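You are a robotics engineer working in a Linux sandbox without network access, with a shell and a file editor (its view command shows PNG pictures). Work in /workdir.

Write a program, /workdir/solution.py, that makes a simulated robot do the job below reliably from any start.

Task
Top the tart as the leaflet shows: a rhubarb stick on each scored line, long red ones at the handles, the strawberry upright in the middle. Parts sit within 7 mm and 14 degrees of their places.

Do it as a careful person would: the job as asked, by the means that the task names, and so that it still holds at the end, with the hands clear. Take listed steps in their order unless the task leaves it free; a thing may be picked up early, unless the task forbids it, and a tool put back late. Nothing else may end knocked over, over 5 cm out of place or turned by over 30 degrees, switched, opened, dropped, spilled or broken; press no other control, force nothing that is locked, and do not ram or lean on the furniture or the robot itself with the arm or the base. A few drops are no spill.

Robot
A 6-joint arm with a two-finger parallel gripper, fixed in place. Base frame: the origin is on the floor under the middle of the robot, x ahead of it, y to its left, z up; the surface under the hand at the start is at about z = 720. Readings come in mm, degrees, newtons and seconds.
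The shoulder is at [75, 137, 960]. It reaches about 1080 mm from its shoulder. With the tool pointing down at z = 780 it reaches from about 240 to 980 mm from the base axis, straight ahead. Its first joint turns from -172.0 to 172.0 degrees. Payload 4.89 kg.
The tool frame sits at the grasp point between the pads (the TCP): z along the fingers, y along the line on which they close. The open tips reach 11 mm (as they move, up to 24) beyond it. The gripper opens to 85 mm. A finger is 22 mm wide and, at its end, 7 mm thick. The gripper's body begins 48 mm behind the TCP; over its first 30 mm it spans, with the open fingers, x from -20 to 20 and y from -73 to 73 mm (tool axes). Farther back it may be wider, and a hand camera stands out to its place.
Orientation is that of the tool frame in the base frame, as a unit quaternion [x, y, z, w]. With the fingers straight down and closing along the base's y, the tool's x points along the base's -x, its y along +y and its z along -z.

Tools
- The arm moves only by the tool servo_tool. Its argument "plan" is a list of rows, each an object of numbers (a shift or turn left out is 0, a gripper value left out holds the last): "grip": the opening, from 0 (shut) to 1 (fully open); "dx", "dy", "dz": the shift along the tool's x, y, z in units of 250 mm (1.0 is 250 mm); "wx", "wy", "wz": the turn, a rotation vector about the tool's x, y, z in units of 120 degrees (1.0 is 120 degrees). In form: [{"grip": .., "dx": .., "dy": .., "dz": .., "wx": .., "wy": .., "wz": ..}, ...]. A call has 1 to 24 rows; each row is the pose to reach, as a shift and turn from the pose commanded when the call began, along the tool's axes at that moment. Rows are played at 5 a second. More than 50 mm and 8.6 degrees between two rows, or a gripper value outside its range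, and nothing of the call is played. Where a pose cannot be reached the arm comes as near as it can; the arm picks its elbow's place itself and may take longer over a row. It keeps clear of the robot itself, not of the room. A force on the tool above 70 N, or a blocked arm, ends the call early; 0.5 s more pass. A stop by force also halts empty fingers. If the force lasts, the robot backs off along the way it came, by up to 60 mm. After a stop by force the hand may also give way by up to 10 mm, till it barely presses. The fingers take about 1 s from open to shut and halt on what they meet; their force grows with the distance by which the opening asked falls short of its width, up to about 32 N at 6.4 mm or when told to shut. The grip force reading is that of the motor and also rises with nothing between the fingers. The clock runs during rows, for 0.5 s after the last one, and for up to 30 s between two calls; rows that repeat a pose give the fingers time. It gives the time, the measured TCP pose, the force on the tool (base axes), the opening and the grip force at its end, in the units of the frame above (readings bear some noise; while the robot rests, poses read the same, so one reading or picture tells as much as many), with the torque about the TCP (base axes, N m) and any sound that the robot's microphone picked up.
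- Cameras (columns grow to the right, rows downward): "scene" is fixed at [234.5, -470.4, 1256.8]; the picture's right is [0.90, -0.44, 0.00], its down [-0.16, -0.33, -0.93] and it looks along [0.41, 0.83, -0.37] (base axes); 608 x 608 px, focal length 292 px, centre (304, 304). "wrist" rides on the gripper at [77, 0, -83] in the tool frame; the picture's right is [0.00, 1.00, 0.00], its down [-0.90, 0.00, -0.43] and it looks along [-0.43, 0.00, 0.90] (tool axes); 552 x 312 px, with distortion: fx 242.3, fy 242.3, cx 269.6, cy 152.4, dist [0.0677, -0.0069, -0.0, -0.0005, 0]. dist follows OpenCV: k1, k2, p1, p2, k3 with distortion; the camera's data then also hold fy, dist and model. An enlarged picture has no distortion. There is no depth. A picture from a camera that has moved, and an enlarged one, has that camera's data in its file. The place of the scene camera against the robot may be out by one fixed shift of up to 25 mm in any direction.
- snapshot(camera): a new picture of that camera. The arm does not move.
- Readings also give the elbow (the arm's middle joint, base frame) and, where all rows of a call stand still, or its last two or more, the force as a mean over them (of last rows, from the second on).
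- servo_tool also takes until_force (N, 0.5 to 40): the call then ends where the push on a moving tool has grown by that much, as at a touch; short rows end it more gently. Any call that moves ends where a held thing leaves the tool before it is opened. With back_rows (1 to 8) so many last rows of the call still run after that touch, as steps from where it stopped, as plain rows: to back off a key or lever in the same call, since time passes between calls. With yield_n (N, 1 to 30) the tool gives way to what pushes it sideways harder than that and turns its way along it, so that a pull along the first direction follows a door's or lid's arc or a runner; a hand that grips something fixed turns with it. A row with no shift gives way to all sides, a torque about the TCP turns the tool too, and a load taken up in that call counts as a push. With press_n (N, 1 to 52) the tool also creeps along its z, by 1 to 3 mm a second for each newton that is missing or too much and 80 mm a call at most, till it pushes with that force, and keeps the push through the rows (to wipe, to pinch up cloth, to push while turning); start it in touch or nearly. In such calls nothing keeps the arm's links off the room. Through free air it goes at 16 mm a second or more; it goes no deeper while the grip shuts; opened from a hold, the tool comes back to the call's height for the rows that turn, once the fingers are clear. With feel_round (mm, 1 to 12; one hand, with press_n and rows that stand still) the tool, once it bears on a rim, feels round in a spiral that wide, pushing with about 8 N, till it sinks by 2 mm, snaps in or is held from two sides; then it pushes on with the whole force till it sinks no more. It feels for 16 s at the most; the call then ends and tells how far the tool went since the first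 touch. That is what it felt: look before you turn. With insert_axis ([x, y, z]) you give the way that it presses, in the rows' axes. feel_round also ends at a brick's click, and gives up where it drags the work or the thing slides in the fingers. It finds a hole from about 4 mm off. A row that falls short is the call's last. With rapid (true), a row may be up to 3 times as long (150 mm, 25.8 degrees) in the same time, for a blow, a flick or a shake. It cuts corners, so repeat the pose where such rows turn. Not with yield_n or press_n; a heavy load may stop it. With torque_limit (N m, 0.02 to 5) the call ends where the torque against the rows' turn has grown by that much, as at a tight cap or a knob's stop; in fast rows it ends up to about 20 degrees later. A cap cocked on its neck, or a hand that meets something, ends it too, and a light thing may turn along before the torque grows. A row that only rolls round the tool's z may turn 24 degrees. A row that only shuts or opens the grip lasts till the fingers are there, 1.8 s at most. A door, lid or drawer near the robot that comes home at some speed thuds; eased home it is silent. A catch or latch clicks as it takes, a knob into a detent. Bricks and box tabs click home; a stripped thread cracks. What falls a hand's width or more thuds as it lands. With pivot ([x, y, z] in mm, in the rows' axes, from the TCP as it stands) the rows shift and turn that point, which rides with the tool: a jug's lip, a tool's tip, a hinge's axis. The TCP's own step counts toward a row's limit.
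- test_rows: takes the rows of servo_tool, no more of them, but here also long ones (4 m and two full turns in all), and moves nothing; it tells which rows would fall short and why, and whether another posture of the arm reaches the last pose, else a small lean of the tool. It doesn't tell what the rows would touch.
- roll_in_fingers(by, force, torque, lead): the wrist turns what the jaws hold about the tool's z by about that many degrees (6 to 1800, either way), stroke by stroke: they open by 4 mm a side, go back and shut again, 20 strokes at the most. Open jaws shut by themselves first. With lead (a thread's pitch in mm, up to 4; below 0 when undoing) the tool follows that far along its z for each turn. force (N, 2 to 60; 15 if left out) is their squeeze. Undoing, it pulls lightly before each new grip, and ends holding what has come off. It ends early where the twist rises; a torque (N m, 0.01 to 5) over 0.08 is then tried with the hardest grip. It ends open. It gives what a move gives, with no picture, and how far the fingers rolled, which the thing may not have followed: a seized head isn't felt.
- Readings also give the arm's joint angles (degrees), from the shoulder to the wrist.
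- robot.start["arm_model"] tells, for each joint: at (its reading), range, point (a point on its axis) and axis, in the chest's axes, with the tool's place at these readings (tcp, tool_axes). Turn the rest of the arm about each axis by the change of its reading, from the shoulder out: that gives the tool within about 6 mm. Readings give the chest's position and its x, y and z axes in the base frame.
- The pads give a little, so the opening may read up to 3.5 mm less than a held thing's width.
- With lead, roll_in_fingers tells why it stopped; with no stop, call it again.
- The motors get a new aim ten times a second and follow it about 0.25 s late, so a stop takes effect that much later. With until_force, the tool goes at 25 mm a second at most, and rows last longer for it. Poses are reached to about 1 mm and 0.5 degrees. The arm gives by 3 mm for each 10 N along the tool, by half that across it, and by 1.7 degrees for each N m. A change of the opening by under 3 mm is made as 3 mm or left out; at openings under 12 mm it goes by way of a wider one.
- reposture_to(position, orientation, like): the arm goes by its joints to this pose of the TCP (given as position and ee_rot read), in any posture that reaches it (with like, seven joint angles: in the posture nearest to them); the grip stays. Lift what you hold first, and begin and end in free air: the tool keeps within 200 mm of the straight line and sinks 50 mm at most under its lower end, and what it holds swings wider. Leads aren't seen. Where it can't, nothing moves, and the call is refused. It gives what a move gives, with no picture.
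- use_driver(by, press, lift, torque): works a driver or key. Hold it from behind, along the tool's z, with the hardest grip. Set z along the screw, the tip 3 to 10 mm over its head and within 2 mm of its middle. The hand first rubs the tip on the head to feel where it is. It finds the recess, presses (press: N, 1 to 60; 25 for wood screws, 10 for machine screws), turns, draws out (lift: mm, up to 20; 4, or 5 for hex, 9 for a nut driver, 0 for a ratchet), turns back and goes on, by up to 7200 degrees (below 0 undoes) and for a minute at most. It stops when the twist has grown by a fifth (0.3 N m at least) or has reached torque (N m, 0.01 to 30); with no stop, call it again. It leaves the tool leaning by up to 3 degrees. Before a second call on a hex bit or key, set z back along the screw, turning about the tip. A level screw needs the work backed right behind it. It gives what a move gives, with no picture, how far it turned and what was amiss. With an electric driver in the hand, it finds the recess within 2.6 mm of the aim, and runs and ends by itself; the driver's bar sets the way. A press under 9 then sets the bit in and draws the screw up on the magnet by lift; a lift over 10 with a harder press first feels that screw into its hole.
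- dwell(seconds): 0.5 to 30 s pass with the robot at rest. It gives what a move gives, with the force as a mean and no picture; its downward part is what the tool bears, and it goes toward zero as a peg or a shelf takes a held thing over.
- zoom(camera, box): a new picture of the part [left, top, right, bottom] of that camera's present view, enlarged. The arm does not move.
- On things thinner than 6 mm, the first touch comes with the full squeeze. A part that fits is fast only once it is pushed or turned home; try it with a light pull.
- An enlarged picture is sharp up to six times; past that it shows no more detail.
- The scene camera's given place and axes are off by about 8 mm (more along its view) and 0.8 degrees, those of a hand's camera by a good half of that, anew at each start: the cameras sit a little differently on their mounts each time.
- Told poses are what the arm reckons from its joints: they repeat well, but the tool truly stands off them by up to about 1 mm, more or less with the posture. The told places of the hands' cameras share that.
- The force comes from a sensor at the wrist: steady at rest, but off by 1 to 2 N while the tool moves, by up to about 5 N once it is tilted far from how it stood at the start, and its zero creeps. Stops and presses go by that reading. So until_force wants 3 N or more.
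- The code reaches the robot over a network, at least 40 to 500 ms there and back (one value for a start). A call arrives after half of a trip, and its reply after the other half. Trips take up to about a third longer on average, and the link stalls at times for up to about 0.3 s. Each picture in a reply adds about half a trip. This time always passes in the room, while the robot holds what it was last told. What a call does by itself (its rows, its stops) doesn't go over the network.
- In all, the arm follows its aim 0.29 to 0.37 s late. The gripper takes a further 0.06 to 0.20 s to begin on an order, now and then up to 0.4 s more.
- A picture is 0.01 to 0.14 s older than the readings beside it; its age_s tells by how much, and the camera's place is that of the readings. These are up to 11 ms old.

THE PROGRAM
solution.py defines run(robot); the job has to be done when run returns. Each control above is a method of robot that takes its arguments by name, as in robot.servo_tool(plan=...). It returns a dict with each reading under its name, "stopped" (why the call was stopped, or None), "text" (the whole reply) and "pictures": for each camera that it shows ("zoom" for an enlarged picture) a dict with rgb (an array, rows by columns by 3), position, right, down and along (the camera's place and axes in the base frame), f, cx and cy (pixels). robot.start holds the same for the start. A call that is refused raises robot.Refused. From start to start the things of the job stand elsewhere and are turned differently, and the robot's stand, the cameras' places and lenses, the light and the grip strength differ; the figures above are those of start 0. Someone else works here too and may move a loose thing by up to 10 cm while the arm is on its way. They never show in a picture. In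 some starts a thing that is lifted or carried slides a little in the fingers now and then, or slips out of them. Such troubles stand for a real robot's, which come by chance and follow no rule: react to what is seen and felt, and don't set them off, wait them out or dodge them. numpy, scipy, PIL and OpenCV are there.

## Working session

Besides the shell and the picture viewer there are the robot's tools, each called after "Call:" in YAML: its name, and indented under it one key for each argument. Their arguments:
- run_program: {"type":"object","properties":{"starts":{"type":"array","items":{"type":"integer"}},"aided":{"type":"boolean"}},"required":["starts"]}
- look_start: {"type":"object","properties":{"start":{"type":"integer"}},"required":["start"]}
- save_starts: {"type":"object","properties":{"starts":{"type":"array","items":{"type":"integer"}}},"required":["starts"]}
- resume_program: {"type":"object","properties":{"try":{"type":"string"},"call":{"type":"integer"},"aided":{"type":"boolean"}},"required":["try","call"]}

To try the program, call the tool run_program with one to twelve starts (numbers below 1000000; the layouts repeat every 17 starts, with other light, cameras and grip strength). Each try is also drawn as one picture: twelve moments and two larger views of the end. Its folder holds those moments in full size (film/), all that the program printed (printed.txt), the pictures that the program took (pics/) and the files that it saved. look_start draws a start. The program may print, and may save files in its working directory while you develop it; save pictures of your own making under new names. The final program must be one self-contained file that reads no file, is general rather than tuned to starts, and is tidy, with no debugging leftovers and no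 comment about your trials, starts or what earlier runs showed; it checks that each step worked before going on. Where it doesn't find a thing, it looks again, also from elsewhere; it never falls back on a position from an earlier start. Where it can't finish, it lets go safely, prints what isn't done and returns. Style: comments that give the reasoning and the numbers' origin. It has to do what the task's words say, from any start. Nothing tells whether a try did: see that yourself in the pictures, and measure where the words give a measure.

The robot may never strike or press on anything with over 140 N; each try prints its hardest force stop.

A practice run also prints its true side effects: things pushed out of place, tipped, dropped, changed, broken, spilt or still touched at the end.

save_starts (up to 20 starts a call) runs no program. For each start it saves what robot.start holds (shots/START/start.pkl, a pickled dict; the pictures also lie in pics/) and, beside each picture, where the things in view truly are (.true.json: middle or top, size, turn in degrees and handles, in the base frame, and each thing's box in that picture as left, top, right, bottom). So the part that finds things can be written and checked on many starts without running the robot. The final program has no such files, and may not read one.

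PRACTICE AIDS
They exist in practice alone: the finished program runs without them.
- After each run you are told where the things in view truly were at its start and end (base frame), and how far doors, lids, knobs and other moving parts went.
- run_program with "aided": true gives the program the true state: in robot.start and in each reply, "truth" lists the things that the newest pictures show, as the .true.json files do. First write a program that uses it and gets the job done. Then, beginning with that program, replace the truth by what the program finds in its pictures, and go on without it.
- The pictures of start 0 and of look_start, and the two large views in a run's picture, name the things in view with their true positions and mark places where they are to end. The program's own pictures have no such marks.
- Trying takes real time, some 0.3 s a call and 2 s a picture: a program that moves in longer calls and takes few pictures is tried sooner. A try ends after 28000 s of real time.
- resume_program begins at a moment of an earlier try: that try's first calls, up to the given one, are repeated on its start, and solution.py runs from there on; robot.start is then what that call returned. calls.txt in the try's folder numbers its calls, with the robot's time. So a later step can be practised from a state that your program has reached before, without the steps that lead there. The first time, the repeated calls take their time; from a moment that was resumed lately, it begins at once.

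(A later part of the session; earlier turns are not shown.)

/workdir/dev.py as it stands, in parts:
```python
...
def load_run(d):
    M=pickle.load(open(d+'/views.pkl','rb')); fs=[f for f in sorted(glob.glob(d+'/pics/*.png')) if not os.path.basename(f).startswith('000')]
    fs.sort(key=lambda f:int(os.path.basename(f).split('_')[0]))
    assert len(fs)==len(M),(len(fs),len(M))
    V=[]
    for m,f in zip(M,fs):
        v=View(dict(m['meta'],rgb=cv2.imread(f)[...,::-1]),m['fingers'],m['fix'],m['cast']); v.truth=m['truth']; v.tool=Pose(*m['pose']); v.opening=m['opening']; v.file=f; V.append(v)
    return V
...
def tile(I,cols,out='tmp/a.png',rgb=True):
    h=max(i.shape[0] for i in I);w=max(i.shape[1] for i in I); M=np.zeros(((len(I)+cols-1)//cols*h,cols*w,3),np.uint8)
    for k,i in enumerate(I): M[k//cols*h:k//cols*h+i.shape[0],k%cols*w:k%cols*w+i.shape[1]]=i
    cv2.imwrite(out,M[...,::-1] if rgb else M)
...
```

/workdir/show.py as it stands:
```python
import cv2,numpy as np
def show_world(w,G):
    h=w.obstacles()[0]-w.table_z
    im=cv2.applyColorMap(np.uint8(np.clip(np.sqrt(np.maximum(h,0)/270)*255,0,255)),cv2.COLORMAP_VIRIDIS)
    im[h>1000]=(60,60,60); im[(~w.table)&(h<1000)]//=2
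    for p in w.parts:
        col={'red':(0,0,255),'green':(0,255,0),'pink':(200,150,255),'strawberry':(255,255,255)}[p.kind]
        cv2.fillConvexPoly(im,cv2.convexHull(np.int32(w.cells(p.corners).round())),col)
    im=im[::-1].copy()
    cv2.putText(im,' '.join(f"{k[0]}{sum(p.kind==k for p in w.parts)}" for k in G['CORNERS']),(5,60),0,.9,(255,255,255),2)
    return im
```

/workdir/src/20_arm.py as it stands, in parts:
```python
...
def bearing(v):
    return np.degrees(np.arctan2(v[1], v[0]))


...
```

Call:
run_program:
  starts: [51,52,53,55,56,57,59,60,62,63,66]
  aided: true

```text
start 51: the program ran to its end; ended at 48 s after 24 calls; force stops 0; side effects: none; picture: runs/030_start51/film.png
truly, at the start (base frame, mm): long red rhubarb stick middle [416.0, 630.0, 736.0], turned 51.0 degrees; long green rhubarb stick middle [210.0, 614.0, 736.0], turned 162.0 degrees; long red rhubarb stick middle [532.0, 148.0, 733.0], turned 32.0 degrees; long green rhubarb stick middle [496.0, 735.0, 728.0], turned 134.0 degrees; long red rhubarb stick middle [421.0, 785.0, 728.0], turned -34.0 degrees; long green rhubarb stick middle [737.0, 173.0, 736.0], turned 78.0 degrees; long red rhubarb stick middle [703.0, 212.0, 736.0], turned -137.0 degrees; long green rhubarb stick middle [238.0, 675.0, 734.0], turned -22.0 degrees; long red rhubarb stick middle [615.0, 46.0, 728.0], turned 143.0 degrees; long green rhubarb stick middle [637.0, 159.0, 736.0], turned -141.0 degrees; long red rhubarb stick middle [349.0, 563.0, 736.0], turned 52.0 degrees; long green rhubarb stick middle [793.0, 283.0, 736.0], turned -22.0 degrees; short pink rhubarb stick middle [319.0, 487.0, 736.0], turned -172.0 degrees; short pink rhubarb stick middle [640.0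, 250.0, 736.0], turned 85.0 degrees; short pink rhubarb stick middle [732.0, 332.0, 736.0], turned 72.0 degrees; short pink rhubarb stick middle [791.0, 220.0, 736.0], turned -37.0 degrees
truly, at the end (base frame, mm): long red rhubarb stick middle [416.0, 630.0, 736.0], turned 51.0 degrees; long green rhubarb stick middle [210.0, 614.0, 736.0], turned 162.0 degrees; long red rhubarb stick middle [532.0, 148.0, 733.0], turned 32.0 degrees; long green rhubarb stick middle [496.0, 735.0, 728.0], turned 134.0 degrees; long red rhubarb stick middle [421.0, 785.0, 728.0], turned -34.0 degrees; long green rhubarb stick middle [737.0, 173.0, 736.0], turned 78.0 degrees; long red rhubarb stick middle [703.0, 212.0, 736.0], turned -137.0 degrees; long green rhubarb stick middle [238.0, 675.0, 734.0], turned -22.0 degrees; long red rhubarb stick middle [615.0, 46.0, 728.0], turned 143.0 degrees; long green rhubarb stick middle [637.0, 159.0, 736.0], turned -141.0 degrees; long red rhubarb stick middle [349.0, 563.0, 736.0], turned 52.0 degrees; long green rhubarb stick middle [793.0, 283.0, 736.0], turned -22.0 degrees; short pink rhubarb stick middle [319.0, 487.0, 736.0], turned -172.0 degrees; short pink rhubarb stick middle [640.0, 250.0, 736.0], turned 85.0 degrees; short pink rhubarb stick middle [732.0, 332.0, 736.0], turned 72.0 degrees; short pink rhubarb stick middle [791.0, 220.0, 736.0], turned -37.0 degrees
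Stopped: the tart was not found
Not done: everything
clock 47.5 calls 24 views 7 cpu 1

start 52: the program ran to its end; ended at 791 s after 321 calls; force stops 0; side effects: none; picture: runs/030_start52/film.png
truly, at the start (base frame, mm): long red rhubarb stick middle [419.0, 694.0, 736.0], turned 51.0 degrees; long green rhubarb stick middle [185.0, 706.0, 728.0], turned 48.0 degrees; long red rhubarb stick middle [512.0, 268.0, 728.0], turned -137.0 degrees; long green rhubarb stick middle [357.0, 709.0, 736.0], turned 99.0 degrees; long red rhubarb stick middle [344.0, 817.0, 736.0], turned -34.0 degrees; long green rhubarb stick middle [775.0, 320.0, 736.0], turned 147.0 degrees; long red rhubarb stick middle [723.0, 342.0, 736.0], turned 43.0 degrees; long green rhubarb stick middle [271.0, 709.0, 736.0], turned 45.0 degrees; long red rhubarb stick middle [701.0, 251.0, 736.0], turned 12.0 degrees; long green rhubarb stick middle [631.0, 223.0, 735.0], turned -153.0 degrees; long red rhubarb stick middle [357.0, 602.0, 736.0], turned 177.0 degrees; long green rhubarb stick middle [769.0, 397.0, 736.0], turned 122.0 degrees; short pink rhubarb stick middle [301.0, 494.0, 728.0], turned 15.0 degrees; short pink rhubarb stick middle [666.0, 410.0, 736.0], turned -117.0 degrees; short pink rhubarb stick middle [754.0, 490.0, 736.0], turned 21.0 degrees; short pink rhubarb stick middle [851.0, 384.0, 736.0], turned 162.0 degrees
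truly, at the end (base frame, mm): long red rhubarb stick middle [451.0, 495.0, 750.0], turned 15.0 degrees; long green rhubarb stick middle [508.0, 596.0, 750.0], turned 105.0 degrees; long red rhubarb stick middle [509.0, 438.0, 750.0], turned -105.0 degrees; long green rhubarb stick middle [450.0, 537.0, 750.0], turned 165.0 degrees; long red rhubarb stick middle [551.0, 597.0, 750.0], turned -105.0 degrees; long green rhubarb stick middle [611.0, 495.0, 750.0], turned 165.0 degrees; long red rhubarb stick middle [590.0, 458.0, 750.0], turned -45.0 degrees; long green rhubarb stick middle [588.0, 576.0, 750.0], turned 45.0 degrees; long red rhubarb stick middle [612.0, 539.0, 750.0], turned 15.0 degrees; long green rhubarb stick middle [471.0, 457.0, 750.0], turned -135.0 degrees; long red rhubarb stick middle [473.0, 574.0, 750.0], turned 135.0 degrees; long green rhubarb stick middle [551.0, 437.0, 750.0], turned 105.0 degrees; short pink rhubarb stick middle [496.0, 526.0, 750.0], turned -15.0 degrees; short pink rhubarb stick middle [505.0, 492.0, 750.0], turned -135.0 degrees; short pink rhubarb stick middle [539.0, 482.0, 750.0], turned 105.0 degrees; short pink rhubarb stick middle [565.0, 506.0, 750.0], turned 165.0 degrees
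The tart is topped.
clock 787.0 calls 321 views 104 cpu 101

start 53: the program ran to its end; ended at 44 s after 22 calls; force stops 0; side effects: none; picture: runs/030_start53/film.png
truly, at the start (base frame, mm): long red rhubarb stick middle [453.0, 659.0, 736.0], turned -65.0 degrees; long green rhubarb stick middle [168.0, 533.0, 733.0], turned -70.0 degrees; long red rhubarb stick middle [525.0, 221.0, 732.0], turned -164.0 degrees; long green rhubarb stick middle [382.0, 682.0, 736.0], turned 40.0 degrees; long red rhubarb stick middle [382.0, 751.0, 736.0], turned -129.0 degrees; long green rhubarb stick middle [728.0, 184.0, 736.0], turned 43.0 degrees; long red rhubarb stick middle [688.0, 224.0, 736.0], turned 40.0 degrees; long green rhubarb stick middle [263.0, 648.0, 736.0], turned 98.0 degrees; long red rhubarb stick middle [661.0, 117.0, 736.0], turned 53.0 degrees; long green rhubarb stick middle [621.0, 157.0, 736.0], turned 42.0 degrees; long red rhubarb stick middle [336.0, 602.0, 736.0], turned 149.0 degrees; long green rhubarb stick middle [736.0, 298.0, 736.0], turned -150.0 degrees; short pink rhubarb stick middle [287.0, 458.0, 736.0], turned -137.0 degrees; short pink rhubarb stick middle [613.0, 291.0, 733.0], turned 68.0 degrees; short pink rhubarb stick middle [792.0, 389.0, 728.0], turned -45.0 degrees; short pink rhubarb stick middle [827.0, 292.0, 736.0], turned -123.0 degrees
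truly, at the end (base frame, mm): long red rhubarb stick middle [453.0, 659.0, 736.0], turned -65.0 degrees; long green rhubarb stick middle [168.0, 533.0, 733.0], turned -70.0 degrees; long red rhubarb stick middle [525.0, 221.0, 732.0], turned -164.0 degrees; long green rhubarb stick middle [382.0, 682.0, 736.0], turned 40.0 degrees; long red rhubarb stick middle [382.0, 751.0, 736.0], turned -129.0 degrees; long green rhubarb stick middle [728.0, 184.0, 736.0], turned 43.0 degrees; long red rhubarb stick middle [688.0, 224.0, 736.0], turned 40.0 degrees; long green rhubarb stick middle [263.0, 648.0, 736.0], turned 98.0 degrees; long red rhubarb stick middle [661.0, 117.0, 736.0], turned 53.0 degrees; long green rhubarb stick middle [621.0, 157.0, 736.0], turned 42.0 degrees; long red rhubarb stick middle [336.0, 602.0, 736.0], turned 149.0 degrees; long green rhubarb stick middle [736.0, 298.0, 736.0], turned -150.0 degrees; short pink rhubarb stick middle [287.0, 458.0, 736.0], turned -137.0 degrees; short pink rhubarb stick middle [613.0, 291.0, 733.0], turned 68.0 degrees; short pink rhubarb stick middle [792.0, 389.0, 728.0], turned -45.0 degrees; short pink rhubarb stick middle [827.0, 292.0, 736.0], turned -123.0 degrees
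Stopped: the tart was not found
Not done: everything
clock 43.5 calls 22 views 6 cpu 1

start 55: the program ran to its end; ended at 702 s after 322 calls; force stops 0; side effects: none; picture: runs/030_start55/film.png
truly, at the start (base frame, mm): long red rhubarb stick middle [444.0, 777.0, 736.0], turned 107.0 degrees; long green rhubarb stick middle [154.0, 751.0, 728.0], turned 42.0 degrees; long red rhubarb stick middle [534.0, 320.0, 736.0], turned 13.0 degrees; long green rhubarb stick middle [396.0, 825.0, 736.0], turned 33.0 degrees; long red rhubarb stick middle [377.0, 892.0, 736.0], turned 84.0 degrees; long green rhubarb stick middle [714.0, 303.0, 736.0], turned -44.0 degrees; long red rhubarb stick middle [673.0, 385.0, 736.0], turned 94.0 degrees; long green rhubarb stick middle [315.0, 813.0, 736.0], turned 75.0 degrees; long red rhubarb stick middle [673.0, 269.0, 736.0], turned 91.0 degrees; long green rhubarb stick middle [614.0, 309.0, 736.0], turned 58.0 degrees; long red rhubarb stick middle [396.0, 709.0, 736.0], turned -81.0 degrees; long green rhubarb stick middle [772.0, 448.0, 736.0], turned -45.0 degrees; short pink rhubarb stick middle [317.0, 672.0, 736.0], turned 175.0 degrees; short pink rhubarb stick middle [609.0, 402.0, 736.0], turned 20.0 degrees; short pink rhubarb stick middle [759.0, 522.0, 734.0], turned -137.0 degrees; short pink rhubarb stick middle [280.0, 744.0, 736.0], turned -172.0 degrees
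truly, at the end (base frame, mm): long red rhubarb stick middle [451.0, 566.0, 750.0], turned -165.0 degrees; long green rhubarb stick middle [508.0, 667.0, 750.0], turned 105.0 degrees; long red rhubarb stick middle [509.0, 507.0, 750.0], turned 75.0 degrees; long green rhubarb stick middle [451.0, 609.0, 750.0], turned -15.0 degrees; long red rhubarb stick middle [551.0, 668.0, 750.0], turned 76.0 degrees; long green rhubarb stick middle [609.0, 565.0, 750.0], turned 165.0 degrees; long red rhubarb stick middle [588.0, 528.0, 750.0], turned 135.0 degrees; long green rhubarb stick middle [588.0, 645.0, 750.0], turned 45.0 degrees; long red rhubarb stick middle [610.0, 607.0, 750.0], turned -165.0 degrees; long green rhubarb stick middle [472.0, 528.0, 750.0], turned 45.0 degrees; long red rhubarb stick middle [472.0, 646.0, 750.0], turned -45.0 degrees; long green rhubarb stick middle [551.0, 508.0, 750.0], turned -75.0 degrees; short pink rhubarb stick middle [495.0, 597.0, 750.0], turned 165.0 degrees; short pink rhubarb stick middle [504.0, 560.0, 750.0], turned 45.0 degrees; short pink rhubarb stick middle [541.0, 551.0, 750.0], turned -75.0 degrees; short pink rhubarb stick middle [567.0, 577.0, 750.0], turned -15.0 degrees
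The tart is topped.
clock 701.5 calls 322 views 104 cpu 96

start 56: the program ran to its end; ended at 719 s after 355 calls; force stops 0; side effects: none; picture: runs/030_start56/film.png
truly, at the start (base frame, mm): long red rhubarb stick middle [853.0, 102.0, 736.0], turned 77.0 degrees; long green rhubarb stick middle [608.0, 230.0, 736.0], turned 1.0 degrees; long red rhubarb stick middle [629.0, -294.0, 736.0], turned 124.0 degrees; long green rhubarb stick middle [778.0, 172.0, 736.0], turned -170.0 degrees; long red rhubarb stick middle [818.0, 234.0, 736.0], turned 109.0 degrees; long green rhubarb stick middle [695.0, -435.0, 736.0], turned -2.0 degrees; long red rhubarb stick middle [657.0, -379.0, 736.0], turned 69.0 degrees; long green rhubarb stick middle [703.0, 229.0, 736.0], turned 0.0 degrees; long red rhubarb stick middle [600.0, -435.0, 736.0], turned 8.0 degrees; long green rhubarb stick middle [532.0, -412.0, 733.0], turned -33.0 degrees; long red rhubarb stick middle [724.0, 119.0, 736.0], turned 29.0 degrees; long green rhubarb stick middle [781.0, -363.0, 736.0], turned 178.0 degrees; short pink rhubarb stick middle [561.0, 23.0, 728.0], turned -59.0 degrees; short pink rhubarb stick middle [695.0, -321.0, 736.0], turned 5.0 degrees; short pink rhubarb stick middle [764.0, -310.0, 736.0], turned 142.0 degrees; short pink rhubarb stick middle [826.0, -430.0, 736.0], turned 53.0 degrees
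truly, at the end (base frame, mm): long red rhubarb stick middle [811.0, -152.0, 750.0], turned 150.0 degrees; long green rhubarb stick middle [781.0, -39.0, 750.0], turned 60.0 degrees; long red rhubarb stick middle [669.0, -72.0, 750.0], turned -29.0 degrees; long green rhubarb stick middle [697.0, -40.0, 750.0], turned 120.0 degrees; long red rhubarb stick middle [812.0, -69.0, 750.0], turned 31.0 degrees; long green rhubarb stick middle [697.0, -182.0, 750.0], turned 60.0 degrees; long red rhubarb stick middle [667.0, -152.0, 750.0], turned 31.0 degrees; long green rhubarb stick middle [823.0, -110.0, 750.0], turned 0.0 degrees; long red rhubarb stick middle [739.0, -194.0, 750.0], turned -89.0 degrees; long green rhubarb stick middle [780.0, -183.0, 750.0], turned -59.0 degrees; long red rhubarb stick middle [739.0, -28.0, 750.0], turned 90.0 degrees; long green rhubarb stick middle [657.0, -112.0, 750.0], turned -180.0 degrees; short pink rhubarb stick middle [720.0, -79.0, 750.0], turned -59.0 degrees; short pink rhubarb stick middle [722.0, -144.0, 750.0], turned 60.0 degrees; short pink rhubarb stick middle [702.0, -112.0, 750.0], turned -180.0 degrees; short pink rhubarb stick middle [757.0, -143.0, 750.0], turned 120.0 degrees
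The tart is topped.
clock 718.5 calls 355 views 116 cpu 106

start 57: the program ran to its end; ended at 633 s after 316 calls; force stops 0; side effects: none; picture: runs/030_start57/film.png
truly, at the start (base frame, mm): long red rhubarb stick middle [500.0, 722.0, 736.0], turned -129.0 degrees; long green rhubarb stick middle [224.0, 629.0, 736.0], turned -169.0 degrees; long red rhubarb stick middle [581.0, 231.0, 736.0], turned -96.0 degrees; long green rhubarb stick middle [432.0, 712.0, 736.0], turned 36.0 degrees; long red rhubarb stick middle [392.0, 753.0, 736.0], turned 51.0 degrees; long green rhubarb stick middle [736.0, 215.0, 736.0], turned -154.0 degrees; long red rhubarb stick middle [677.0, 230.0, 736.0], turned 42.0 degrees; long green rhubarb stick middle [364.0, 695.0, 736.0], turned -47.0 degrees; long red rhubarb stick middle [606.0, 72.0, 732.0], turned -5.0 degrees; long green rhubarb stick middle [612.0, 161.0, 736.0], turned 44.0 degrees; long red rhubarb stick middle [358.0, 595.0, 736.0], turned -174.0 degrees; long green rhubarb stick middle [729.0, 315.0, 736.0], turned 136.0 degrees; short pink rhubarb stick middle [273.0, 435.0, 728.0], turned 9.0 degrees; short pink rhubarb stick middle [636.0, 269.0, 736.0], turned 52.0 degrees; short pink rhubarb stick middle [667.0, 317.0, 736.0], turned -12.0 degrees; short pink rhubarb stick middle [819.0, 275.0, 736.0], turned 177.0 degrees
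truly, at the end (base frame, mm): long red rhubarb stick middle [613.0, 467.0, 750.0], turned -165.0 degrees; long green rhubarb stick middle [509.0, 525.0, 750.0], turned -75.0 degrees; long red rhubarb stick middle [451.0, 425.0, 750.0], turned 15.0 degrees; long green rhubarb stick middle [452.0, 468.0, 750.0], turned -15.0 degrees; long red rhubarb stick middle [552.0, 526.0, 750.0], turned 75.0 degrees; long green rhubarb stick middle [609.0, 423.0, 750.0], turned -15.0 degrees; long red rhubarb stick middle [509.0, 365.0, 750.0], turned 75.0 degrees; long green rhubarb stick middle [589.0, 505.0, 750.0], turned -135.0 degrees; long red rhubarb stick middle [591.0, 386.0, 750.0], turned -45.0 degrees; long green rhubarb stick middle [552.0, 365.0, 750.0], turned 105.0 degrees; long red rhubarb stick middle [474.0, 504.0, 750.0], turned 135.0 degrees; long green rhubarb stick middle [472.0, 388.0, 750.0], turned -136.0 degrees; short pink rhubarb stick middle [541.0, 410.0, 750.0], turned -75.0 degrees; short pink rhubarb stick middle [504.0, 420.0, 750.0], turned 44.0 degrees; short pink rhubarb stick middle [496.0, 455.0, 750.0], turned -15.0 degrees; short pink rhubarb stick middle [567.0, 436.0, 750.0], turned 165.0 degrees
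The tart is topped.
clock 632.4 calls 316 views 102 cpu 98

start 59: the program ran to its end; ended at 816 s after 385 calls; force stops 0; side effects: none; picture: runs/030_start59/film.png
truly, at the start (base frame, mm): long red rhubarb stick middle [357.0, 751.0, 736.0], turned -21.0 degrees; long green rhubarb stick middle [140.0, 680.0, 736.0], turned -45.0 degrees; long red rhubarb stick middle [512.0, 286.0, 736.0], turned 114.0 degrees; long green rhubarb stick middle [369.0, 850.0, 734.0], turned 1.0 degrees; long red rhubarb stick middle [303.0, 821.0, 736.0], turned 50.0 degrees; long green rhubarb stick middle [661.0, 268.0, 736.0], turned 87.0 degrees; long red rhubarb stick middle [642.0, 330.0, 736.0], turned 38.0 degrees; long green rhubarb stick middle [196.0, 777.0, 735.0], turned -109.0 degrees; long red rhubarb stick middle [611.0, 223.0, 736.0], turned 51.0 degrees; long green rhubarb stick middle [572.0, 265.0, 736.0], turned 40.0 degrees; long red rhubarb stick middle [317.0, 729.0, 736.0], turned 130.0 degrees; long green rhubarb stick middle [711.0, 395.0, 736.0], turned 43.0 degrees; short pink rhubarb stick middle [250.0, 670.0, 736.0], turned 162.0 degrees; short pink rhubarb stick middle [583.0, 349.0, 736.0], turned -124.0 degrees; short pink rhubarb stick middle [834.0, 422.0, 728.0], turned 176.0 degrees; short pink rhubarb stick middle [260.0, 753.0, 736.0], turned -28.0 degrees
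truly, at the end (base frame, mm): long red rhubarb stick middle [436.0, 610.0, 750.0], turned -45.0 degrees; long green rhubarb stick middle [474.0, 631.0, 750.0], turned 104.0 degrees; long red rhubarb stick middle [473.0, 472.0, 750.0], turned 75.0 degrees; long green rhubarb stick middle [414.0, 573.0, 750.0], turned -15.0 degrees; long red rhubarb stick middle [515.0, 632.0, 750.0], turned 75.0 degrees; long green rhubarb stick middle [575.0, 531.0, 750.0], turned -15.0 degrees; long red rhubarb stick middle [554.0, 493.0, 750.0], turned -45.0 degrees; long green rhubarb stick middle [554.0, 610.0, 750.0], turned -135.0 degrees; long red rhubarb stick middle [575.0, 574.0, 750.0], turned 15.0 degrees; long green rhubarb stick middle [436.0, 495.0, 750.0], turned 45.0 degrees; long red rhubarb stick middle [415.0, 530.0, 750.0], turned -165.0 degrees; long green rhubarb stick middle [515.0, 472.0, 750.0], turned 105.0 degrees; short pink rhubarb stick middle [468.0, 526.0, 750.0], turned -135.0 degrees; short pink rhubarb stick middle [461.0, 562.0, 750.0], turned 165.0 degrees; short pink rhubarb stick middle [504.0, 517.0, 750.0], turned -77.0 degrees; short pink rhubarb stick middle [485.0, 588.0, 750.0], turned 105.0 degrees
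The tart is topped.
clock 815.6 calls 385 views 127 cpu 128

start 60: the program ran to its end; ended at 710 s after 330 calls; force stops 0; side effects: none; picture: runs/030_start60/film.png
truly, at the start (base frame, mm): long red rhubarb stick middle [288.0, 709.0, 736.0], turned -148.0 degrees; long green rhubarb stick middle [63.0, 693.0, 736.0], turned 77.0 degrees; long red rhubarb stick middle [405.0, 329.0, 728.0], turned -171.0 degrees; long green rhubarb stick middle [262.0, 767.0, 736.0], turned 36.0 degrees; long red rhubarb stick middle [382.0, 857.0, 728.0], turned -125.0 degrees; long green rhubarb stick middle [621.0, 304.0, 736.0], turned 45.0 degrees; long red rhubarb stick middle [559.0, 339.0, 736.0], turned -92.0 degrees; long green rhubarb stick middle [123.0, 728.0, 736.0], turned 139.0 degrees; long red rhubarb stick middle [580.0, 248.0, 736.0], turned -36.0 degrees; long green rhubarb stick middle [502.0, 185.0, 728.0], turned -4.0 degrees; long red rhubarb stick middle [258.0, 641.0, 736.0], turned 43.0 degrees; long green rhubarb stick middle [672.0, 436.0, 736.0], turned -38.0 degrees; short pink rhubarb stick middle [199.0, 585.0, 736.0], turned 96.0 degrees; short pink rhubarb stick middle [560.0, 423.0, 736.0], turned 153.0 degrees; short pink rhubarb stick middle [602.0, 451.0, 736.0], turned 52.0 degrees; short pink rhubarb stick middle [729.0, 398.0, 736.0], turned 161.0 degrees
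truly, at the end (base frame, mm): long red rhubarb stick middle [345.0, 530.0, 750.0], turned -165.0 degrees; long green rhubarb stick middle [402.0, 632.0, 750.0], turned 105.0 degrees; long red rhubarb stick middle [402.0, 473.0, 750.0], turned -105.0 degrees; long green rhubarb stick middle [344.0, 573.0, 750.0], turned -15.0 degrees; long red rhubarb stick middle [445.0, 631.0, 750.0], turned -105.0 degrees; long green rhubarb stick middle [365.0, 493.0, 750.0], turned 45.0 degrees; long red rhubarb stick middle [483.0, 492.0, 750.0], turned -45.0 degrees; long green rhubarb stick middle [482.0, 610.0, 750.0], turned 46.0 degrees; long red rhubarb stick middle [503.0, 573.0, 750.0], turned 16.0 degrees; long green rhubarb stick middle [504.0, 530.0, 750.0], turned 165.0 degrees; long red rhubarb stick middle [366.0, 609.0, 750.0], turned -45.0 degrees; long green rhubarb stick middle [446.0, 472.0, 750.0], turned -74.0 degrees; short pink rhubarb stick middle [388.0, 561.0, 750.0], turned 165.0 degrees; short pink rhubarb stick middle [398.0, 525.0, 750.0], turned 45.0 degrees; short pink rhubarb stick middle [434.0, 514.0, 750.0], turned 105.0 degrees; short pink rhubarb stick middle [460.0, 541.0, 750.0], turned -15.0 degrees
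The tart is topped.
clock 709.3 calls 330 views 104 cpu 102

start 62: the program ran to its end; ended at 767 s after 371 calls; force stops 0; side effects: none; picture: runs/030_start62/film.png
truly, at the start (base frame, mm): long red rhubarb stick middle [383.0, 676.0, 736.0], turned 57.0 degrees; long green rhubarb stick middle [140.0, 572.0, 736.0], turned 14.0 degrees; long red rhubarb stick middle [448.0, 302.0, 728.0], turned 115.0 degrees; long green rhubarb stick middle [342.0, 732.0, 736.0], turned -1.0 degrees; long red rhubarb stick middle [269.0, 754.0, 736.0], turned 25.0 degrees; long green rhubarb stick middle [693.0, 219.0, 736.0], turned 43.0 degrees; long red rhubarb stick middle [652.0, 260.0, 736.0], turned 40.0 degrees; long green rhubarb stick middle [155.0, 654.0, 733.0], turned -153.0 degrees; long red rhubarb stick middle [643.0, 175.0, 736.0], turned 38.0 degrees; long green rhubarb stick middle [585.0, 192.0, 736.0], turned 42.0 degrees; long red rhubarb stick middle [337.0, 628.0, 736.0], turned -117.0 degrees; long green rhubarb stick middle [750.0, 388.0, 735.0], turned 100.0 degrees; short pink rhubarb stick middle [218.0, 447.0, 728.0], turned 132.0 degrees; short pink rhubarb stick middle [596.0, 285.0, 736.0], turned 10.0 degrees; short pink rhubarb stick middle [663.0, 335.0, 736.0], turned 130.0 degrees; short pink rhubarb stick middle [783.0, 310.0, 736.0], turned 123.0 degrees
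truly, at the end (base frame, mm): long red rhubarb stick middle [575.0, 502.0, 750.0], turned 15.0 degrees; long green rhubarb stick middle [555.0, 540.0, 750.0], turned -135.0 degrees; long red rhubarb stick middle [416.0, 460.0, 750.0], turned -166.0 degrees; long green rhubarb stick middle [415.0, 502.0, 750.0], turned -15.0 degrees; long red rhubarb stick middle [517.0, 562.0, 750.0], turned 75.0 degrees; long green rhubarb stick middle [575.0, 458.0, 750.0], turned -15.0 degrees; long red rhubarb stick middle [474.0, 401.0, 750.0], turned 75.0 degrees; long green rhubarb stick middle [474.0, 561.0, 750.0], turned -75.0 degrees; long red rhubarb stick middle [553.0, 422.0, 750.0], turned -46.0 degrees; long green rhubarb stick middle [437.0, 422.0, 750.0], turned 45.0 degrees; long red rhubarb stick middle [437.0, 541.0, 750.0], turned -45.0 degrees; long green rhubarb stick middle [516.0, 401.0, 750.0], turned 105.0 degrees; short pink rhubarb stick middle [504.0, 446.0, 750.0], turned 105.0 degrees; short pink rhubarb stick middle [460.0, 490.0, 750.0], turned -15.0 degrees; short pink rhubarb stick middle [469.0, 455.0, 750.0], turned -135.0 degrees; short pink rhubarb stick middle [530.0, 470.0, 750.0], turned 164.0 degrees
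The tart is topped.
clock 766.0 calls 371 views 117 cpu 118

start 63: the program ran to its end; ended at 773 s after 370 calls; force stops 0; side effects: none; picture: runs/030_start63/film.png
truly, at the start (base frame, mm): long red rhubarb stick middle [457.0, 751.0, 728.0], turned -53.0 degrees; long green rhubarb stick middle [230.0, 581.0, 736.0], turned -147.0 degrees; long red rhubarb stick middle [505.0, 150.0, 728.0], turned -37.0 degrees; long green rhubarb stick middle [372.0, 663.0, 736.0], turned 38.0 degrees; long red rhubarb stick middle [424.0, 724.0, 728.0], turned 132.0 degrees; long green rhubarb stick middle [728.0, 184.0, 736.0], turned 43.0 degrees; long red rhubarb stick middle [688.0, 224.0, 736.0], turned 40.0 degrees; long red rhubarb stick middle [689.0, 134.0, 736.0], turned -30.0 degrees; long green rhubarb stick middle [592.0, 128.0, 736.0], turned 93.0 degrees; long red rhubarb stick middle [402.0, 592.0, 736.0], turned 118.0 degrees; long green rhubarb stick middle [816.0, 354.0, 728.0], turned -57.0 degrees; short pink rhubarb stick middle [304.0, 509.0, 736.0], turned 159.0 degrees; short pink rhubarb stick middle [633.0, 285.0, 736.0], turned -39.0 degrees; short pink rhubarb stick middle [715.0, 332.0, 736.0], turned 50.0 degrees; short pink rhubarb stick middle [795.0, 251.0, 736.0], turned 43.0 degrees; short pink rhubarb stick middle [307.0, 594.0, 736.0], turned 48.0 degrees
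truly, at the end (base frame, mm): long red rhubarb stick middle [610.0, 467.0, 750.0], turned 15.0 degrees; long green rhubarb stick middle [588.0, 504.0, 750.0], turned -135.0 degrees; long red rhubarb stick middle [450.0, 425.0, 750.0], turned 15.0 degrees; long green rhubarb stick middle [451.0, 467.0, 750.0], turned -15.0 degrees; long red rhubarb stick middle [552.0, 525.0, 750.0], turned 75.0 degrees; long green rhubarb stick middle [610.0, 424.0, 750.0], turned -15.0 degrees; long red rhubarb stick middle [508.0, 366.0, 750.0], turned 75.0 degrees; long green rhubarb stick middle [509.0, 525.0, 750.0], turned 105.0 degrees; long red rhubarb stick middle [590.0, 386.0, 750.0], turned -45.0 degrees; long green rhubarb stick middle [472.0, 387.0, 750.0], turned 45.0 degrees; long red rhubarb stick middle [472.0, 504.0, 750.0], turned 135.0 degrees; long green rhubarb stick middle [552.0, 366.0, 750.0], turned -75.0 degrees; short pink rhubarb stick middle [494.0, 455.0, 750.0], turned 165.0 degrees; short pink rhubarb stick middle [504.0, 419.0, 750.0], turned 45.0 degrees; short pink rhubarb stick middle [540.0, 410.0, 750.0], turned 105.0 degrees; short pink rhubarb stick middle [567.0, 436.0, 750.0], turned -15.0 degrees
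The tart is topped.
clock 772.0 calls 370 views 117 cpu 114

start 66: the program ran to its end; ended at 766 s after 352 calls; force stops 0; side effects: none; picture: runs/030_start66/film.png
truly, at the start (base frame, mm): long red rhubarb stick middle [744.0, -415.0, 736.0], turned 121.0 degrees; long green rhubarb stick middle [633.0, -111.0, 736.0], turned 83.0 degrees; long red rhubarb stick middle [302.0, -510.0, 736.0], turned 157.0 degrees; long green rhubarb stick middle [764.0, -355.0, 736.0], turned 22.0 degrees; long red rhubarb stick middle [855.0, -300.0, 736.0], turned -22.0 degrees; long green rhubarb stick middle [255.0, -657.0, 736.0], turned -47.0 degrees; long red rhubarb stick middle [305.0, -636.0, 736.0], turned 178.0 degrees; long green rhubarb stick middle [790.0, -170.0, 727.0], turned 135.0 degrees; long red rhubarb stick middle [104.0, -587.0, 732.0], turned 14.0 degrees; long green rhubarb stick middle [187.0, -513.0, 735.0], turned -168.0 degrees; long red rhubarb stick middle [672.0, -356.0, 736.0], turned 112.0 degrees; long green rhubarb stick middle [362.0, -684.0, 736.0], turned -46.0 degrees; short pink rhubarb stick middle [529.0, -225.0, 736.0], turned 20.0 degrees; short pink rhubarb stick middle [369.0, -607.0, 736.0], turned -148.0 degrees; short pink rhubarb stick middle [442.0, -675.0, 736.0], turned -178.0 degrees; short pink rhubarb stick middle [349.0, -742.0, 736.0], turned 12.0 degrees
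truly, at the end (base frame, mm): long red rhubarb stick middle [458.0, -518.0, 750.0], turned 45.0 degrees; long green rhubarb stick middle [574.0, -518.0, 750.0], turned -45.0 degrees; long red rhubarb stick middle [493.0, -381.0, 750.0], turned 105.0 degrees; long green rhubarb stick middle [538.0, -380.0, 750.0], turned 75.0 degrees; long red rhubarb stick middle [537.0, -541.0, 750.0], turned -75.0 degrees; long green rhubarb stick middle [494.0, -540.0, 750.0], turned -105.0 degrees; long red rhubarb stick middle [437.0, -439.0, 750.0], turned 165.0 degrees; long green rhubarb stick middle [596.0, -438.0, 750.0], turned -165.0 degrees; long red rhubarb stick middle [597.0, -482.0, 750.0], turned -14.0 degrees; long green rhubarb stick middle [457.0, -402.0, 750.0], turned 135.0 degrees; long red rhubarb stick middle [573.0, -402.0, 750.0], turned 46.0 degrees; long green rhubarb stick middle [436.0, -482.0, 750.0], turned 15.0 degrees; short pink rhubarb stick middle [508.0, -495.0, 750.0], turned 75.0 degrees; short pink rhubarb stick middle [489.0, -435.0, 750.0], turned -45.0 degrees; short pink rhubarb stick middle [481.0, -470.0, 750.0], turned -165.0 degrees; short pink rhubarb stick middle [552.0, -451.0, 750.0], turned 15.0 degrees
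The tart is topped.
clock 765.3 calls 352 views 111 cpu 107
```

```bash
cd /workdir && for s in 51 53; do cat runs/030_start$s/log.txt; cat runs/030_start$s/calls.txt | tr '\n' ';'; echo; done; python3 - <<'E'
from dev import *
I=[]
for s in (51,53):
    V=load_run(f'runs/030_start{s}')
    for v in V: print(s,v.tool.p,round(bearing(-v.tool.axes[:,0])),v.opening)
    I+=[v.rgb for v in V[:6]]
tile([cv2.resize(i,None,fx=.8,fy=.8) for i in I],3)
tile([cv2.imread(f'runs/030_start{s}/pics/000_scene.png') for s in (51,53)],2,'tmp/b.png',False)
E
```

```text
[1s c1 v0]   text: t's body; short by 32.0 mm and 0.0 degrees) | joints allow a turn about the tool's z of: [90.0, -250.0] | chest position: [-0.1, 0.1, 960.0] | chest axes: [[1.0, 0.0, 0.0], [0.0, 1.0, 0.0], [0.0, 0.0, 1.0]]
[3s c2 v0]   text: t's body; short by 13.0 mm and 0.0 degrees) | joints allow a turn about the tool's z of: [90.0, -250.0] | chest position: [-0.1, 0.1, 960.0] | chest axes: [[1.0, 0.0, 0.0], [0.0, 1.0, 0.0], [0.0, 0.0, 1.0]]
[4s c4 v1]   text: ot's body; short by 8.0 mm and 0.0 degrees) | joints allow a turn about the tool's z of: [90.0, -250.0] | chest position: [-0.1, 0.1, 960.0] | chest axes: [[1.0, 0.0, 0.0], [0.0, 1.0, 0.0], [0.0, 0.0, 1.0]]
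[6s c6 v2]   text: t's body; short by 11.0 mm and 0.0 degrees) | joints allow a turn about the tool's z of: [90.0, -250.0] | chest position: [-0.1, 0.1, 960.0] | chest axes: [[1.0, 0.0, 0.0], [0.0, 1.0, 0.0], [0.0, 0.0, 1.0]]
[8s c7 v2]   text: ot's body; short by 2.0 mm and 5.0 degrees) | joints allow a turn about the tool's z of: [90.0, -250.0] | chest position: [-0.1, 0.1, 960.0] | chest axes: [[1.0, 0.0, 0.0], [0.0, 1.0, 0.0], [0.0, 0.0, 1.0]]
[10s c9 v3]   text: t's body; short by 11.0 mm and 0.0 degrees) | joints allow a turn about the tool's z of: [90.0, -250.0] | chest position: [-0.1, 0.1, 960.0] | chest axes: [[1.0, 0.0, 0.0], [0.0, 1.0, 0.0], [0.0, 0.0, 1.0]]
[11s c10 v3]   text: ot's body; short by 1.0 mm and 5.0 degrees) | joints allow a turn about the tool's z of: [90.0, -250.0] | chest position: [-0.1, 0.1, 960.0] | chest axes: [[1.0, 0.0, 0.0], [0.0, 1.0, 0.0], [0.0, 0.0, 1.0]]
[13s c12 v4]   text: t's body; short by 10.0 mm and 0.0 degrees) | joints allow a turn about the tool's z of: [90.0, -250.0] | chest position: [-0.1, 0.1, 960.0] | chest axes: [[1.0, 0.0, 0.0], [0.0, 1.0, 0.0], [0.0, 0.0, 1.0]]
[14s c13 v4]   text: ot's body; short by 5.0 mm and 5.0 degrees) | joints allow a turn about the tool's z of: [90.0, -250.0] | chest position: [-0.1, 0.1, 960.0] | chest axes: [[1.0, 0.0, 0.0], [0.0, 1.0, 0.0], [0.0, 0.0, 1.0]]
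[16s c15 v5]   text: t's body; short by 11.0 mm and 0.0 degrees) | joints allow a turn about the tool's z of: [90.0, -250.0] | chest position: [-0.1, 0.1, 960.0] | chest axes: [[1.0, 0.0, 0.0], [0.0, 1.0, 0.0], [0.0, 0.0, 1.0]]
[48s c23 v6]   stopped: stopped in row 4: the arm was blocked (hand on something outside); the commanded pose is now the measured one [15.5, 380.4, 1030.2]
[48s c24 v7] drift [0.5 0.8 1.2]
1 1.4 s servo_tool;2 2.7 s servo_tool;3 3.1 s snapshot;4 4.5 s servo_tool;5 4.9 s snapshot;6 6.3 s servo_tool;7 7.7 s servo_tool;8 8.1 s snapshot;9 9.6 s servo_tool;10 11.0 s servo_tool;11 11.4 s snapshot;12 12.8 s servo_tool;13 14.2 s servo_tool;14 14.6 s snapshot;15 16.1 s servo_tool;16 21.9 s servo_tool;17 27.6 s servo_tool;18 31.5 s servo_tool;19 31.9 s snapshot;20 33.5 s servo_tool;21 39.3 s servo_tool;22 45.1 s servo_tool;23 47.5 s servo_tool;24 47.9 s snapshot;
[1s c1 v0]   text: 's body; short by 23.0 mm and 0.0 degrees) | joints allow a turn about the tool's z of: [100.0, -250.0] | chest position: [-0.0, 0.0, 960.0] | chest axes: [[1.0, 0.0, 0.0], [0.0, 1.0, 0.0], [0.0, 0.0, 1.0]]
[2s c2 v0]   text: 's body; short by 10.0 mm and 0.0 degrees) | joints allow a turn about the tool's z of: [100.0, -250.0] | chest position: [-0.0, 0.0, 960.0] | chest axes: [[1.0, 0.0, 0.0], [0.0, 1.0, 0.0], [0.0, 0.0, 1.0]]
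[4s c4 v1]   text: 's body; short by 17.0 mm and 0.0 degrees) | joints allow a turn about the tool's z of: [100.0, -250.0] | chest position: [-0.0, 0.0, 960.0] | chest axes: [[1.0, 0.0, 0.0], [0.0, 1.0, 0.0], [0.0, 0.0, 1.0]]
[5s c5 v1]   text: t's body; short by 1.0 mm and 4.0 degrees) | joints allow a turn about the tool's z of: [100.0, -240.0] | chest position: [-0.0, 0.0, 960.0] | chest axes: [[1.0, 0.0, 0.0], [0.0, 1.0, 0.0], [0.0, 0.0, 1.0]]
[7s c7 v2]   text: 's body; short by 16.0 mm and 0.0 degrees) | joints allow a turn about the tool's z of: [100.0, -240.0] | chest position: [-0.0, 0.0, 960.0] | chest axes: [[1.0, 0.0, 0.0], [0.0, 1.0, 0.0], [0.0, 0.0, 1.0]]
[8s c8 v2]   text: t's body; short by 1.0 mm and 5.0 degrees) | joints allow a turn about the tool's z of: [100.0, -240.0] | chest position: [-0.0, 0.0, 960.0] | chest axes: [[1.0, 0.0, 0.0], [0.0, 1.0, 0.0], [0.0, 0.0, 1.0]]
[9s c10 v3]   text: 's body; short by 17.0 mm and 0.0 degrees) | joints allow a turn about the tool's z of: [100.0, -240.0] | chest position: [-0.0, 0.0, 960.0] | chest axes: [[1.0, 0.0, 0.0], [0.0, 1.0, 0.0], [0.0, 0.0, 1.0]]
[11s c11 v3]   text: t's body; short by 4.0 mm and 5.0 degrees) | joints allow a turn about the tool's z of: [100.0, -240.0] | chest position: [-0.0, 0.0, 960.0] | chest axes: [[1.0, 0.0, 0.0], [0.0, 1.0, 0.0], [0.0, 0.0, 1.0]]
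[12s c13 v4]   text: 's body; short by 17.0 mm and 0.0 degrees) | joints allow a turn about the tool's z of: [100.0, -240.0] | chest position: [-0.0, 0.0, 960.0] | chest axes: [[1.0, 0.0, 0.0], [0.0, 1.0, 0.0], [0.0, 0.0, 1.0]]
[44s c22 v6] drift [0.5 1.3 1.8]
1 1.2 s servo_tool;2 2.5 s servo_tool;3 2.7 s snapshot;4 3.9 s servo_tool;5 5.2 s servo_tool;6 5.4 s snapshot;7 6.6 s servo_tool;8 7.9 s servo_tool;9 8.1 s snapshot;10 9.3 s servo_tool;11 10.6 s servo_tool;12 10.8 s snapshot;13 12.1 s servo_tool;14 17.8 s servo_tool;15 23.5 s servo_tool;16 26.8 s servo_tool;17 27.0 s snapshot;18 28.4 s servo_tool;19 34.1 s servo_tool;20 39.8 s servo_tool;21 43.5 s servo_tool;22 43.7 s snapshot;
51 [  4.5  388.56 990.1 ] 0 0.0
51 [  4.6  388.55 990.1 ] 0 0.0
51 [  4.6  388.55 990.1 ] 0 0.0
51 [  4.39 388.48 990.09] 1 0.0
51 [  4.4  388.77 991.2 ] 1 0.0
51 [   4.94  387.72 1030.42] -142 0.0
51 [  15.48  380.39 1029.87] 39 0.0
53 [ 25.13 387.44 999.13] 0 0.0
53 [  25.14  387.69 1002.36] 1 0.0
53 [  25.21  387.8  1003.14] 2 0.0
53 [  25.21  387.8  1003.15] 2 0.0
53 [  23.35  388.21 1030.65] -145 0.0
53 [  27.35  385.05 1030.17] -1 0.0
```

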